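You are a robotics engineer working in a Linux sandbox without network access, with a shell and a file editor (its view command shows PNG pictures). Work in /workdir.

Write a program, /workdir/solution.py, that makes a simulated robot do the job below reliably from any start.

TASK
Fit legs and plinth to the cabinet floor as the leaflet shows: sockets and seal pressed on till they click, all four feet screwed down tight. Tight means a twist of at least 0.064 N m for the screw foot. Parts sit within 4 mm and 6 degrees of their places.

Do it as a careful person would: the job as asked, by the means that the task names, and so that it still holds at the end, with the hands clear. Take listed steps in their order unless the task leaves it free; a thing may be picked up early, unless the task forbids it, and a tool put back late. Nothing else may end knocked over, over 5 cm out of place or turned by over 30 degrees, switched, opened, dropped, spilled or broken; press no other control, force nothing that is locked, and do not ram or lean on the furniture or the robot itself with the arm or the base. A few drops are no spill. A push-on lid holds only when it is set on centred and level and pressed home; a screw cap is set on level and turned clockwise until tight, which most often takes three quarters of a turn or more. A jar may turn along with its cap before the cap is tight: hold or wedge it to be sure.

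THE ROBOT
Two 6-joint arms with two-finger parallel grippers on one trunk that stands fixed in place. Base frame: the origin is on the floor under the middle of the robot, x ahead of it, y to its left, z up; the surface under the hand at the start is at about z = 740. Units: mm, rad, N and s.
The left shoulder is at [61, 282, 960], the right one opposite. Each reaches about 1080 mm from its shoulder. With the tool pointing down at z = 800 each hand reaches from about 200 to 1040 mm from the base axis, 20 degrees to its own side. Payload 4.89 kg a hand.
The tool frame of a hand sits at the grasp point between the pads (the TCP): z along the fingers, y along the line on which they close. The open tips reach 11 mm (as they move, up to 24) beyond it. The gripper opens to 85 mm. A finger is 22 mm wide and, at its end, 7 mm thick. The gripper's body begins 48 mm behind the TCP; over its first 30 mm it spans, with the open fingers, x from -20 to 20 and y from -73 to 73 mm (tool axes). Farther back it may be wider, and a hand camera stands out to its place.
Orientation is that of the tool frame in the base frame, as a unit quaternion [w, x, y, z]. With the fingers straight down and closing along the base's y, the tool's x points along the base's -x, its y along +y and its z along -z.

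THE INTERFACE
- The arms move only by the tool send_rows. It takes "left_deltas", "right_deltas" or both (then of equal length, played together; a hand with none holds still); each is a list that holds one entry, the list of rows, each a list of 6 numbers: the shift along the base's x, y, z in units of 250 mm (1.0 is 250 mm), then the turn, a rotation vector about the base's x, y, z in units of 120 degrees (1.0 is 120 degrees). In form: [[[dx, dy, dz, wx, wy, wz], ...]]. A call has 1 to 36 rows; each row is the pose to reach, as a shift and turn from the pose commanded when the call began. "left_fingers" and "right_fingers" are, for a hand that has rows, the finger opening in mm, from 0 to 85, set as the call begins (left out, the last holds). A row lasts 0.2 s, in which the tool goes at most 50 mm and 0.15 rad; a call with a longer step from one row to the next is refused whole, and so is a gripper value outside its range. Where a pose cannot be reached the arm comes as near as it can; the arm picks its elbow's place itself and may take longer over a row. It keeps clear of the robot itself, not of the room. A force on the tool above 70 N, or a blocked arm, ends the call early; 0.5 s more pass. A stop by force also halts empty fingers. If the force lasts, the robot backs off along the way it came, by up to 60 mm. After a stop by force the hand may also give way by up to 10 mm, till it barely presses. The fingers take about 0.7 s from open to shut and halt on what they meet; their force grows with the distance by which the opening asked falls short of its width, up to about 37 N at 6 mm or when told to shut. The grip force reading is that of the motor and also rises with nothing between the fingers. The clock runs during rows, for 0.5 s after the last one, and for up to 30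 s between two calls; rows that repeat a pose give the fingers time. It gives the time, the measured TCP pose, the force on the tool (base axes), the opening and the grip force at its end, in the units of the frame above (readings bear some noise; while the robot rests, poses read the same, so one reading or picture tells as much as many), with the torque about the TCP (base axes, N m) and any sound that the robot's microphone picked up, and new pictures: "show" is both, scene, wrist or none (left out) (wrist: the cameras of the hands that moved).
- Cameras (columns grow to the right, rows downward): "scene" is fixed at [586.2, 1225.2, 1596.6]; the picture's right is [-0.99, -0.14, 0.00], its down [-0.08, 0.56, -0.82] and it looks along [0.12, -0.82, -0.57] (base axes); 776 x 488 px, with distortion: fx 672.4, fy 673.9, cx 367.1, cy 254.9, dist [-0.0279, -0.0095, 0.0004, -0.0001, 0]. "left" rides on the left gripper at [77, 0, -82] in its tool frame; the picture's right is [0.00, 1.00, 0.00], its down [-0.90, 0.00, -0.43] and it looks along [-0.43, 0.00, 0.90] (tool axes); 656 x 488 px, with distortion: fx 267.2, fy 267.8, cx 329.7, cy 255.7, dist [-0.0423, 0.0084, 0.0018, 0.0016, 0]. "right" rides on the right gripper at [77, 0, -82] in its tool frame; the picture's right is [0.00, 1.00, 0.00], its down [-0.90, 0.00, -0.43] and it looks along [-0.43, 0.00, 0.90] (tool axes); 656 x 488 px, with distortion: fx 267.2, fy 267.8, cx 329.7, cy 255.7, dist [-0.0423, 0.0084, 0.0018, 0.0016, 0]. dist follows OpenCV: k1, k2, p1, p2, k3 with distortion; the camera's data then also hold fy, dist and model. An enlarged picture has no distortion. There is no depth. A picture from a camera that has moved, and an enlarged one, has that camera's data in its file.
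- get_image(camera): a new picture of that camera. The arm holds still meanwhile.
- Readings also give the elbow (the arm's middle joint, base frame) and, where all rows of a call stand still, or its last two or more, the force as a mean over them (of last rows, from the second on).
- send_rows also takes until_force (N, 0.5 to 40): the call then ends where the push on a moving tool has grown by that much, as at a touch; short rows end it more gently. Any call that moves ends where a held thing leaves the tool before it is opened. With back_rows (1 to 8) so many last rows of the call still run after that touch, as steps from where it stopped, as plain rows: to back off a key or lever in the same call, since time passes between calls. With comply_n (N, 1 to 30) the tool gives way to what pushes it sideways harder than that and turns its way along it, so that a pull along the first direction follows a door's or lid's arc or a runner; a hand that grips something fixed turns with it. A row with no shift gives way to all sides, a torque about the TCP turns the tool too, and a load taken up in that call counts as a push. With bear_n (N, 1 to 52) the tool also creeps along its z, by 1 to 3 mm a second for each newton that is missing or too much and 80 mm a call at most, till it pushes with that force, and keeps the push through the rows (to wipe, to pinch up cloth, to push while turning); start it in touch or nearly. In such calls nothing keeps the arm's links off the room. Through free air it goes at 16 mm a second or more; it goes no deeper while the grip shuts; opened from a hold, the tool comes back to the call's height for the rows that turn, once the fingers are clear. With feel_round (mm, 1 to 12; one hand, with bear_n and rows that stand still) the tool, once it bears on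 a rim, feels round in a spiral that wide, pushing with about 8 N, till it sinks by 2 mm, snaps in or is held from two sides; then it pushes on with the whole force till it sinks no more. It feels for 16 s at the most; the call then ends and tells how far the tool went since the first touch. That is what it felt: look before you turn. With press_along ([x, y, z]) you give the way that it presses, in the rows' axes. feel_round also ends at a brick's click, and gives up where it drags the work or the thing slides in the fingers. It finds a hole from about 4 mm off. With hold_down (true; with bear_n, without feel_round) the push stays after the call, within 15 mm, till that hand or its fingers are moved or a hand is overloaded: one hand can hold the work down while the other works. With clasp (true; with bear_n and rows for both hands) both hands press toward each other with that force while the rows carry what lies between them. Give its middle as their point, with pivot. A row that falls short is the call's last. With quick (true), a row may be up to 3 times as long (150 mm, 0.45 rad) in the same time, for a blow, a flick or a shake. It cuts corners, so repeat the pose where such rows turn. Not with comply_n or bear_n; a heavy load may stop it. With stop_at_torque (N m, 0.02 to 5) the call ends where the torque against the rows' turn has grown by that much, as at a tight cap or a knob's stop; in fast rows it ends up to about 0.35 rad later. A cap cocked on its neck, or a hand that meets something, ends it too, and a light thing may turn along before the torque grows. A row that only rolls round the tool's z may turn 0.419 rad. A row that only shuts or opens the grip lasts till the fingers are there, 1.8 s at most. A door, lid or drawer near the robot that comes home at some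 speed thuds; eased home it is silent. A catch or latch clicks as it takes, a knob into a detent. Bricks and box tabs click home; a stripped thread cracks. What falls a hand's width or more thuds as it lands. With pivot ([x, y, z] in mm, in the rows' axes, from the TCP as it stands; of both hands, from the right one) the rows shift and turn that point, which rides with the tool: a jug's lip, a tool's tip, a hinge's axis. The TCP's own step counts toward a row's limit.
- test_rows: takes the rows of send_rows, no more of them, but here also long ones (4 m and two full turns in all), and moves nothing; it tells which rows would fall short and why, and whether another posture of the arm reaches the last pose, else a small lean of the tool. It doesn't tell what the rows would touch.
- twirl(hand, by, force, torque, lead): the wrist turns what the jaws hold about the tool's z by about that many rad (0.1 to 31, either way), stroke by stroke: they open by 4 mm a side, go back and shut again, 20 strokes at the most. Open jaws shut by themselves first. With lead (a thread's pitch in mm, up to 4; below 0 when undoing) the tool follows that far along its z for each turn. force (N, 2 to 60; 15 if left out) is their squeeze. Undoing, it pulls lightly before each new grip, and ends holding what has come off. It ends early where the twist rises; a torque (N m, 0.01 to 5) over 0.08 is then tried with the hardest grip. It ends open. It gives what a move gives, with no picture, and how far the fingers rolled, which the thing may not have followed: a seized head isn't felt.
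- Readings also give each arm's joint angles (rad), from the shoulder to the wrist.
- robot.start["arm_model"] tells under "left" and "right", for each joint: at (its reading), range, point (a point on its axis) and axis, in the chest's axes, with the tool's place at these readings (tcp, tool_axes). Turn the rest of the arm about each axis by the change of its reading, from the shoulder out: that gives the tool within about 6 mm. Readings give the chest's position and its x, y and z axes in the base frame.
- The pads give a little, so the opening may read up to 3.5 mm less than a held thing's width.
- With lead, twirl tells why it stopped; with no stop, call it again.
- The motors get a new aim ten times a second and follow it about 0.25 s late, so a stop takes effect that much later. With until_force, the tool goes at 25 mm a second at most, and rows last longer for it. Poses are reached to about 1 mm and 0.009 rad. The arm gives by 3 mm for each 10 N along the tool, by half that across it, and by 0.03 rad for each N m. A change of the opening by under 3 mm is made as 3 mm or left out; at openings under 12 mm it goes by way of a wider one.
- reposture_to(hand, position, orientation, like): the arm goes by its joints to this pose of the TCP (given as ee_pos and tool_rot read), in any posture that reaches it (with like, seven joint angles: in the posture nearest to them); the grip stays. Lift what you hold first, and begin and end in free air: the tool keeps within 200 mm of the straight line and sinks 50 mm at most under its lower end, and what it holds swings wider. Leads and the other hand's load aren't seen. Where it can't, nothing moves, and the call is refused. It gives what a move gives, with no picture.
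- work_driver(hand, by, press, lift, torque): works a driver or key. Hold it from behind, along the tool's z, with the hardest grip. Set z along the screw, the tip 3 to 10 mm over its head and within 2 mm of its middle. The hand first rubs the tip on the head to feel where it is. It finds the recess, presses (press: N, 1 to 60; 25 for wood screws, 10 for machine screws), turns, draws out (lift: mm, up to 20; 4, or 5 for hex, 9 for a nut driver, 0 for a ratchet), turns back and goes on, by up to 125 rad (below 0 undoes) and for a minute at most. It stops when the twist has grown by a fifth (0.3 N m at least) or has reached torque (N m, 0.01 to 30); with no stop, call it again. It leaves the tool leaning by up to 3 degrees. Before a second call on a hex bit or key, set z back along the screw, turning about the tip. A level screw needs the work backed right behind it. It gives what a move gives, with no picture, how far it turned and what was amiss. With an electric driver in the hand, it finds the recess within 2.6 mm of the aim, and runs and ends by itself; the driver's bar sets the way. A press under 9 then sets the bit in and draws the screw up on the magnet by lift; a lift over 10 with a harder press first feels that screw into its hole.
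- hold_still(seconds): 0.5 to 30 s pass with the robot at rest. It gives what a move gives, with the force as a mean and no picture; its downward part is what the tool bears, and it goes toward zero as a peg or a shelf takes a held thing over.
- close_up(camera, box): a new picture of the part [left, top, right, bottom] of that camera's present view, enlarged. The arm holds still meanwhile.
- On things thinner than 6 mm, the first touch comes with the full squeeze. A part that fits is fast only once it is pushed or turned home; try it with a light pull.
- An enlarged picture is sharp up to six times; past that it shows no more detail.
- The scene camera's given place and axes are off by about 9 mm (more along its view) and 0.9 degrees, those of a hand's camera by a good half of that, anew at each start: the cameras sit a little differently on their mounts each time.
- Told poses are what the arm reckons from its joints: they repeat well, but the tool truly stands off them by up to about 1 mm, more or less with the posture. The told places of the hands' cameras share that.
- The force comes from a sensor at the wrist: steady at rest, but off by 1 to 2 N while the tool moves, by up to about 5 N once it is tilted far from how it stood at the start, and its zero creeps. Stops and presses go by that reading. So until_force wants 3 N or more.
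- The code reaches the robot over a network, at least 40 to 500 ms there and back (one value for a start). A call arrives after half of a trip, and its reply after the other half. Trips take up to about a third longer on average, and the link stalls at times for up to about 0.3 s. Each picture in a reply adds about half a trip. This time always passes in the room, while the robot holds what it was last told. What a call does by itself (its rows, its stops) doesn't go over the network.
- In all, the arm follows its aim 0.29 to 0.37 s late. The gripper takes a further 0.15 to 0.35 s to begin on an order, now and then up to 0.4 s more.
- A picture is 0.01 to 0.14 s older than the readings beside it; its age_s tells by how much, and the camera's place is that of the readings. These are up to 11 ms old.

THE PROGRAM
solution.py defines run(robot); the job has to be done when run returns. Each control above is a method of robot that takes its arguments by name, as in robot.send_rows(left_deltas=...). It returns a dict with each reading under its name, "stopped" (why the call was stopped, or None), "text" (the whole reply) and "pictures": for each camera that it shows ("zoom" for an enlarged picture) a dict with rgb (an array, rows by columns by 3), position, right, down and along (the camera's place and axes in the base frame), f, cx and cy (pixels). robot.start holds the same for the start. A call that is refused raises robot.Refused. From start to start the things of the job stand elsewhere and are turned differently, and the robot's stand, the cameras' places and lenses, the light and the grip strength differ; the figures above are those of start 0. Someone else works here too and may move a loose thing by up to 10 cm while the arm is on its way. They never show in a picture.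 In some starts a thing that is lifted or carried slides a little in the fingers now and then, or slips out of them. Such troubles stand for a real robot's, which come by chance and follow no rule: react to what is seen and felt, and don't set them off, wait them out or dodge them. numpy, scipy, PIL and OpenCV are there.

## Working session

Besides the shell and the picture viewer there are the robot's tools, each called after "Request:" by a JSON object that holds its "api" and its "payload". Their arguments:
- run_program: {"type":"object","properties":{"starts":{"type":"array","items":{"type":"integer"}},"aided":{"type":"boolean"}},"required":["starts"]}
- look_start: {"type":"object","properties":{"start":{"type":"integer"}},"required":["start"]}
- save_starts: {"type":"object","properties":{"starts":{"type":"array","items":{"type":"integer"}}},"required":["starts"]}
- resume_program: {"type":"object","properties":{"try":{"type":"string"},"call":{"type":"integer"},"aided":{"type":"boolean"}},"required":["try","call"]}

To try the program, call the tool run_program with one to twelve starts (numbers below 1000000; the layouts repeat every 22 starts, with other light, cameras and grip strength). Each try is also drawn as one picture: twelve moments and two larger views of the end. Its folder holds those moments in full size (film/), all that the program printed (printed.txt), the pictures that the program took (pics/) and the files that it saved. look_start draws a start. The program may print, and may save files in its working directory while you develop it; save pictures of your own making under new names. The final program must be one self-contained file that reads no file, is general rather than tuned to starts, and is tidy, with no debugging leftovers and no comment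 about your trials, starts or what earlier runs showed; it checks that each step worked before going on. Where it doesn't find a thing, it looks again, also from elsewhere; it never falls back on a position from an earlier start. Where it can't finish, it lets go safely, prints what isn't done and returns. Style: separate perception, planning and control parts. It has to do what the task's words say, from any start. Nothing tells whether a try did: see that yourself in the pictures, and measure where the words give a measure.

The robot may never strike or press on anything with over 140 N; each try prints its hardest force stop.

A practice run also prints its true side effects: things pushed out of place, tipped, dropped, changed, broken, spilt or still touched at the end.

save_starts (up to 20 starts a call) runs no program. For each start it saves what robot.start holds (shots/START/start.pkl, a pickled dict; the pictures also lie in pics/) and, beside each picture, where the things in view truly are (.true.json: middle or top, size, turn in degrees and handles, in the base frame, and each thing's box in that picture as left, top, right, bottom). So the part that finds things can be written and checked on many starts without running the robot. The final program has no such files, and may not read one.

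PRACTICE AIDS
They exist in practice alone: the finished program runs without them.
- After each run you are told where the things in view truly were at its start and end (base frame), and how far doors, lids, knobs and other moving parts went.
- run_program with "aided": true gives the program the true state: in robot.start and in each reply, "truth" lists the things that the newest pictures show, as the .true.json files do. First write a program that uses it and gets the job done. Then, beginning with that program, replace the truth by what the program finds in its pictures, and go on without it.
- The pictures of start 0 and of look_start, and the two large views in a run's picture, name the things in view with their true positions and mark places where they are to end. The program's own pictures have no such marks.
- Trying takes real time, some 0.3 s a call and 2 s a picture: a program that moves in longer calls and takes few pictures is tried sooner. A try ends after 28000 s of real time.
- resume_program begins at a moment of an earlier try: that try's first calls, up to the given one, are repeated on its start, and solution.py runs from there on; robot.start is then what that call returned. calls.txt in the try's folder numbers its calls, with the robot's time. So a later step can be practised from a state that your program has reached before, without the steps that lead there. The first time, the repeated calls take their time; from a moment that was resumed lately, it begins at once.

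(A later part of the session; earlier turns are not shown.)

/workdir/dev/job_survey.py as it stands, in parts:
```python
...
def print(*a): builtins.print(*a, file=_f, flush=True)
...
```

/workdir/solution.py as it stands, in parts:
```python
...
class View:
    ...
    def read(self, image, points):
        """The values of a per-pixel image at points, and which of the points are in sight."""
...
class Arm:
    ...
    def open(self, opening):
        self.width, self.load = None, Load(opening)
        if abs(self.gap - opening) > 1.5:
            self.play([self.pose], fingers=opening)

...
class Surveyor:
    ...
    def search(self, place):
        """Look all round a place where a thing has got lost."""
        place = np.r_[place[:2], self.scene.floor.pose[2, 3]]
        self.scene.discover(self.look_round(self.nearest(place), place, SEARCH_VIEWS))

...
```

View /tmp/around.png

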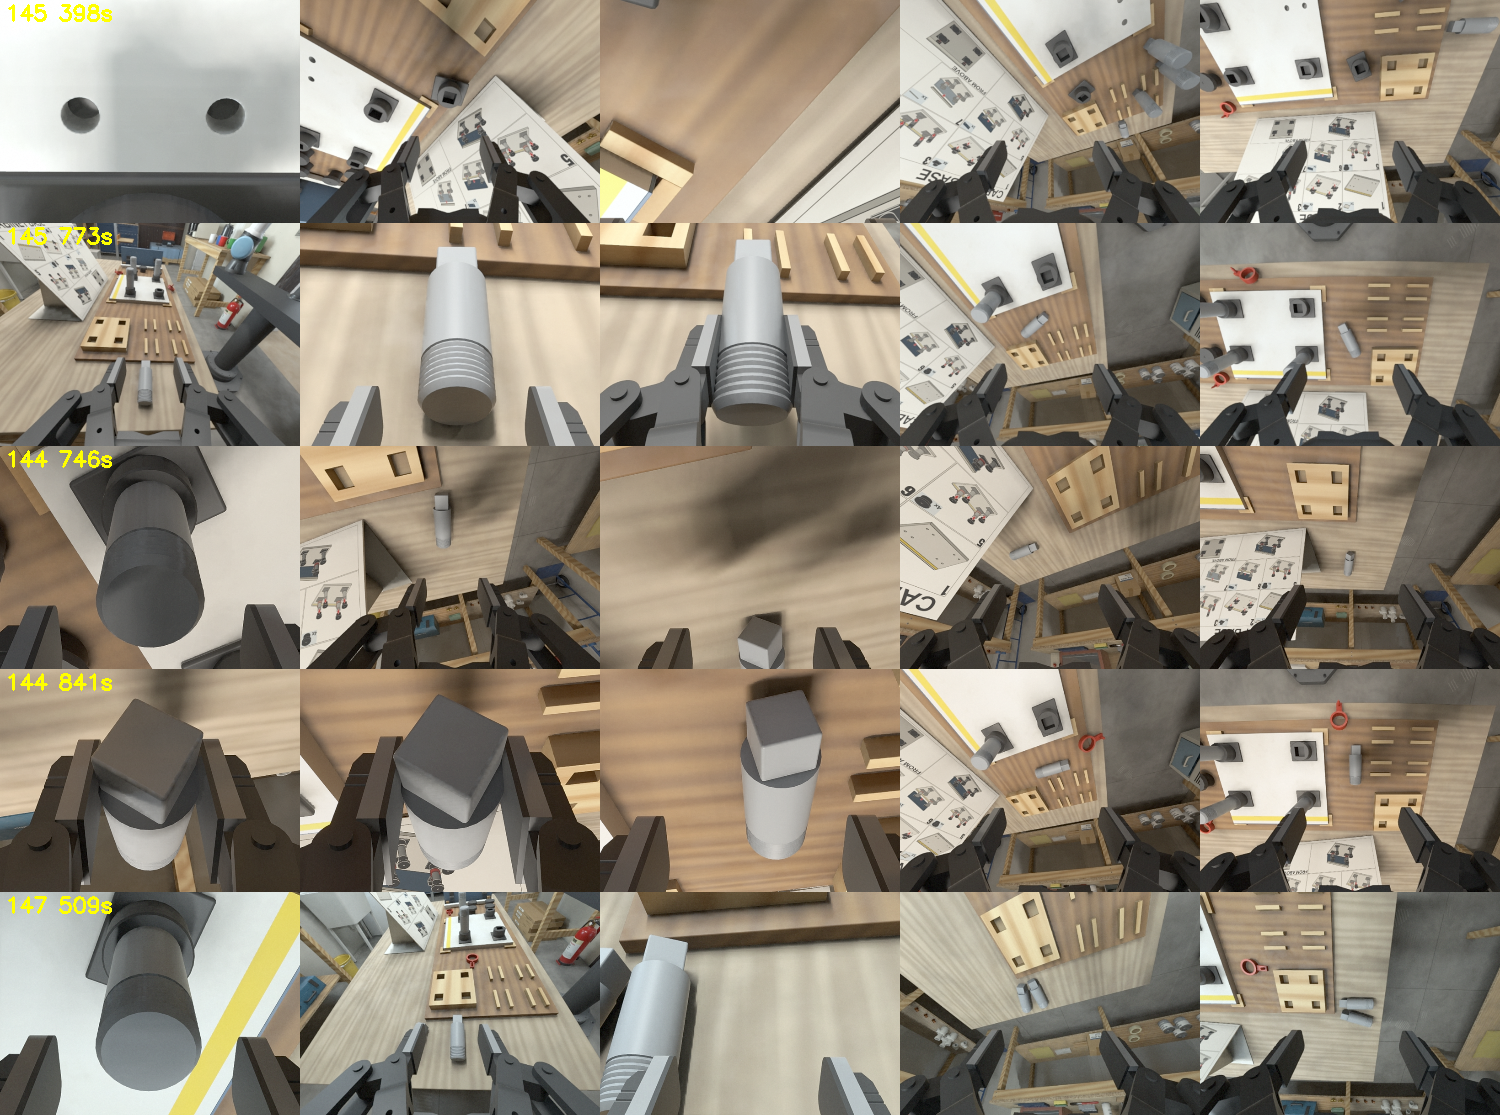

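View /tmp/ends.png

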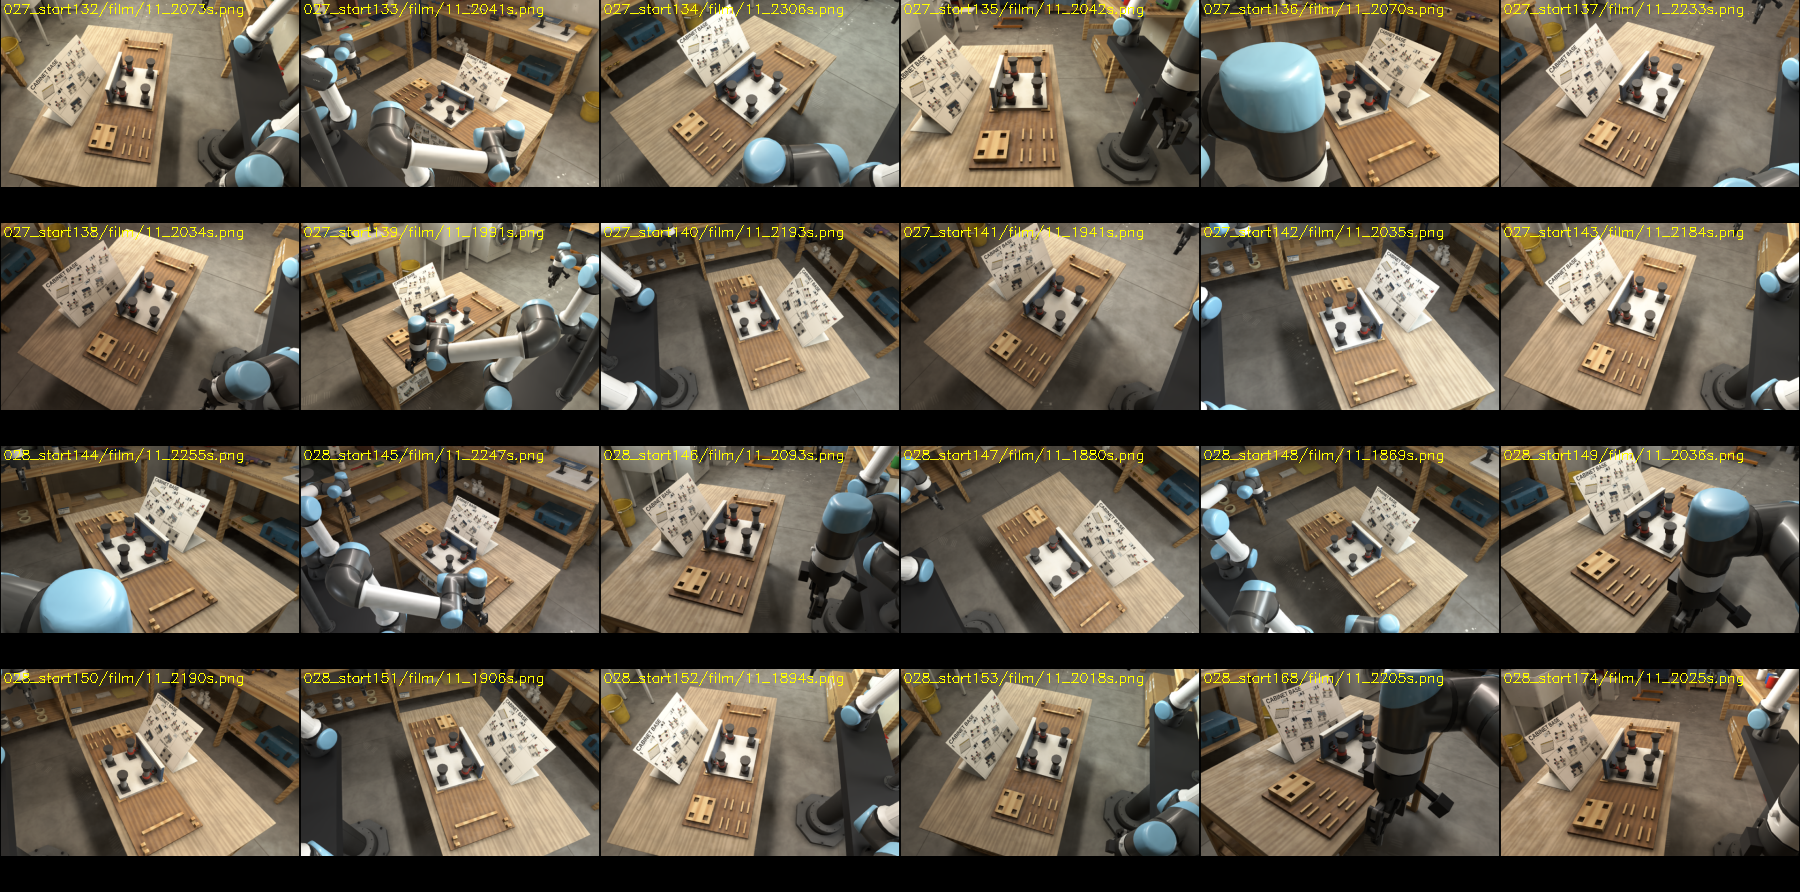

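```bash
cd /workdir && python3 - <<'E'
import ast,re,collections,tokenize,io
s=open('solution.py').read(); t=ast.parse(s)
words=collections.Counter(re.findall(r'\w+',s))
names=[n.name for n in ast.walk(t) if isinstance(n,(ast.FunctionDef,ast.ClassDef))]
names+=[x.id for n in t.body if isinstance(n,ast.Assign) for y in n.targets for x in ast.walk(y) if isinstance(x,ast.Name)]
names+=[a.asname or a.name for n in t.body if isinstance(n,(ast.Import,ast.ImportFrom)) for a in n.names]
print('unused',[n for n in names if words[n]<2 and not n.startswith('__')])
print('suspect',[l.strip()[:90] for l in s.splitlines() if re.search(r'truth|pickle|imread|imwrite|(?<![.\w])open\(|\btrial|\bDEV\b|TODO|debug|start \d|earlier',l)])
print('prints',[l.strip()[:70] for l in s.splitlines() if 'print(' in l])
E
cp solution.py /tmp/final.py; OMP_NUM_THREADS=1 timeout 520 python3 dev/test_fallen.py runs/013_start22 seal clip 2>&1 | cut -c1-330; rm -f s[0-9]*_*.jpg; cmp solution.py runs/028_start174/solution.py && echo "solution.py is the tested file"; grep -l "has lost" runs/02[78]_start*/printed.txt | wc -l
```

```text
unused ['run']
suspect ['def open(self, opening):']
prints ['print(f"Mishap: {trouble}.")', 'print("While withdrawing:", trouble)', 'print(f"Stopped: {trouble}.")', 'print(f"Not done: {\', \'.join(left)}." if left else "All parts are fitt']
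plinth clip lean 105 up [-1.   0.  -0.3] h 35 ['cl90:49>50 cr0:3 19s', 'cr50:7 1s', 'cr75:49>50 cr0:3 30s', 'cl90:49>50 cr0:3 21s']
plinth clip lean 113 up [-0.3 -0.9 -0.4] h 18 ['cl90:50>55 cr0:3 26s', 'cr105:50>50 cr0:3 22s', 'cr60:13>0 cr0:3 8s', 'cl50:13>0 cr0:3 6s']
plinth clip lean 113 up [-0.3  0.9 -0.4] h 18 ['cl90:50>55 cr0:3 16s', 'cr90:51>55 cr0:3 20s', 'cr105:51>66 cr0:3 10s', 'cl90:50>55 cr0:3 21s']
plinth clip lean 90 up [-0.3 -0.9  0. ] h 17 ['cl50:12>0 cr0:3 7s', 'cr50:12>0 cr0:3 8s', 'cr40:10 1s', 'cl50:12>0 cr0:3 7s']
plinth clip lean 90 up [-0.3  0.9  0. ] h 17 ['cl75:50>55 cr0:3 22s', 'cr75:50>50 cr0:3 18s', 'cl105:53>66 cr10:4 14s', 'cl40:6 0s']
plinth clip lean 90 up [ 1.  -0.2  0. ] h 32 ['cl50:11>0 cr10:4 11s', 'cr75:49>50 cr0:4 22s', 'cr60:13>0 cr0:4 12s', 'cl50:11>0 cr10:4 11s']
plinth clip lean 170 up [ 0.2  0.  -1. ] h 13 ['cl135:71>66 cr10:4 5s', 'cr135:53>66 cr0:3 6s', 'cr135:72>66 cr0:4 5s', 'cl120:69>50 cr10:4 5s']
plinth clip lean 0 up [0. 0. 1.] h 7 ['cl20:4 1s', 'cr0:4 2s', 'cr0:3 2s', 'cl20:4 1s']
plinth clip lean 90 up [ 1.   0.2 -0. ] h 32 ['cl50:11>0 cr10:4 8s', 'cr75:49>50 cr0:4 17s', 'cr90:49>50 cr0:3 17s', 'cl50:11>0 cr10:4 7s']
plinth seal lean 0 up [0. 0. 1.] h 9 ['p0 sr20x-22:4 3s', 'p0 sr30x6:4 1s', 'p0 sr30x14:4 2s', 'p0 sl30x-26:5 1s']
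plinth seal lean 90 up [0. 1. 0.] h 11 ['sr90x-59:65>40 p0 sr30x-6:4 5s', 'sr90x-60:65>40 p0 sr30x6:4 6s', 'sr90x0:65>40 p0 sr30x6:4 4s', 'sl90x-59:65>40 p0 sr30x-6:4 4s']
plinth seal lean 90 up [1. 0. 0.] h 144 ['p0 sr30x7:3 1s', 'sr90x155:62>40 p0 sr30x6:4 5s', 'p260 sr30x7:3 1s', 'p0 sl40x10:3 1s']
plinth seal lean 180 up [-0.  0. -1.] h 5 ['sl180x0:57>90 sr90x-60:65>40 p0 sr30x-6:4 13s', 'sr180x-0:57>90 sr90x60:65>40 p0 sr30x6:4 15s', 'sl180x-0:57>90 sr90x60:65>40 p0 sr30x6:4 16s', 'sl180x0:57>90 sr90x60:65>40 p0 sr30x6:4 15s']
solution.py is the tested file
5
```

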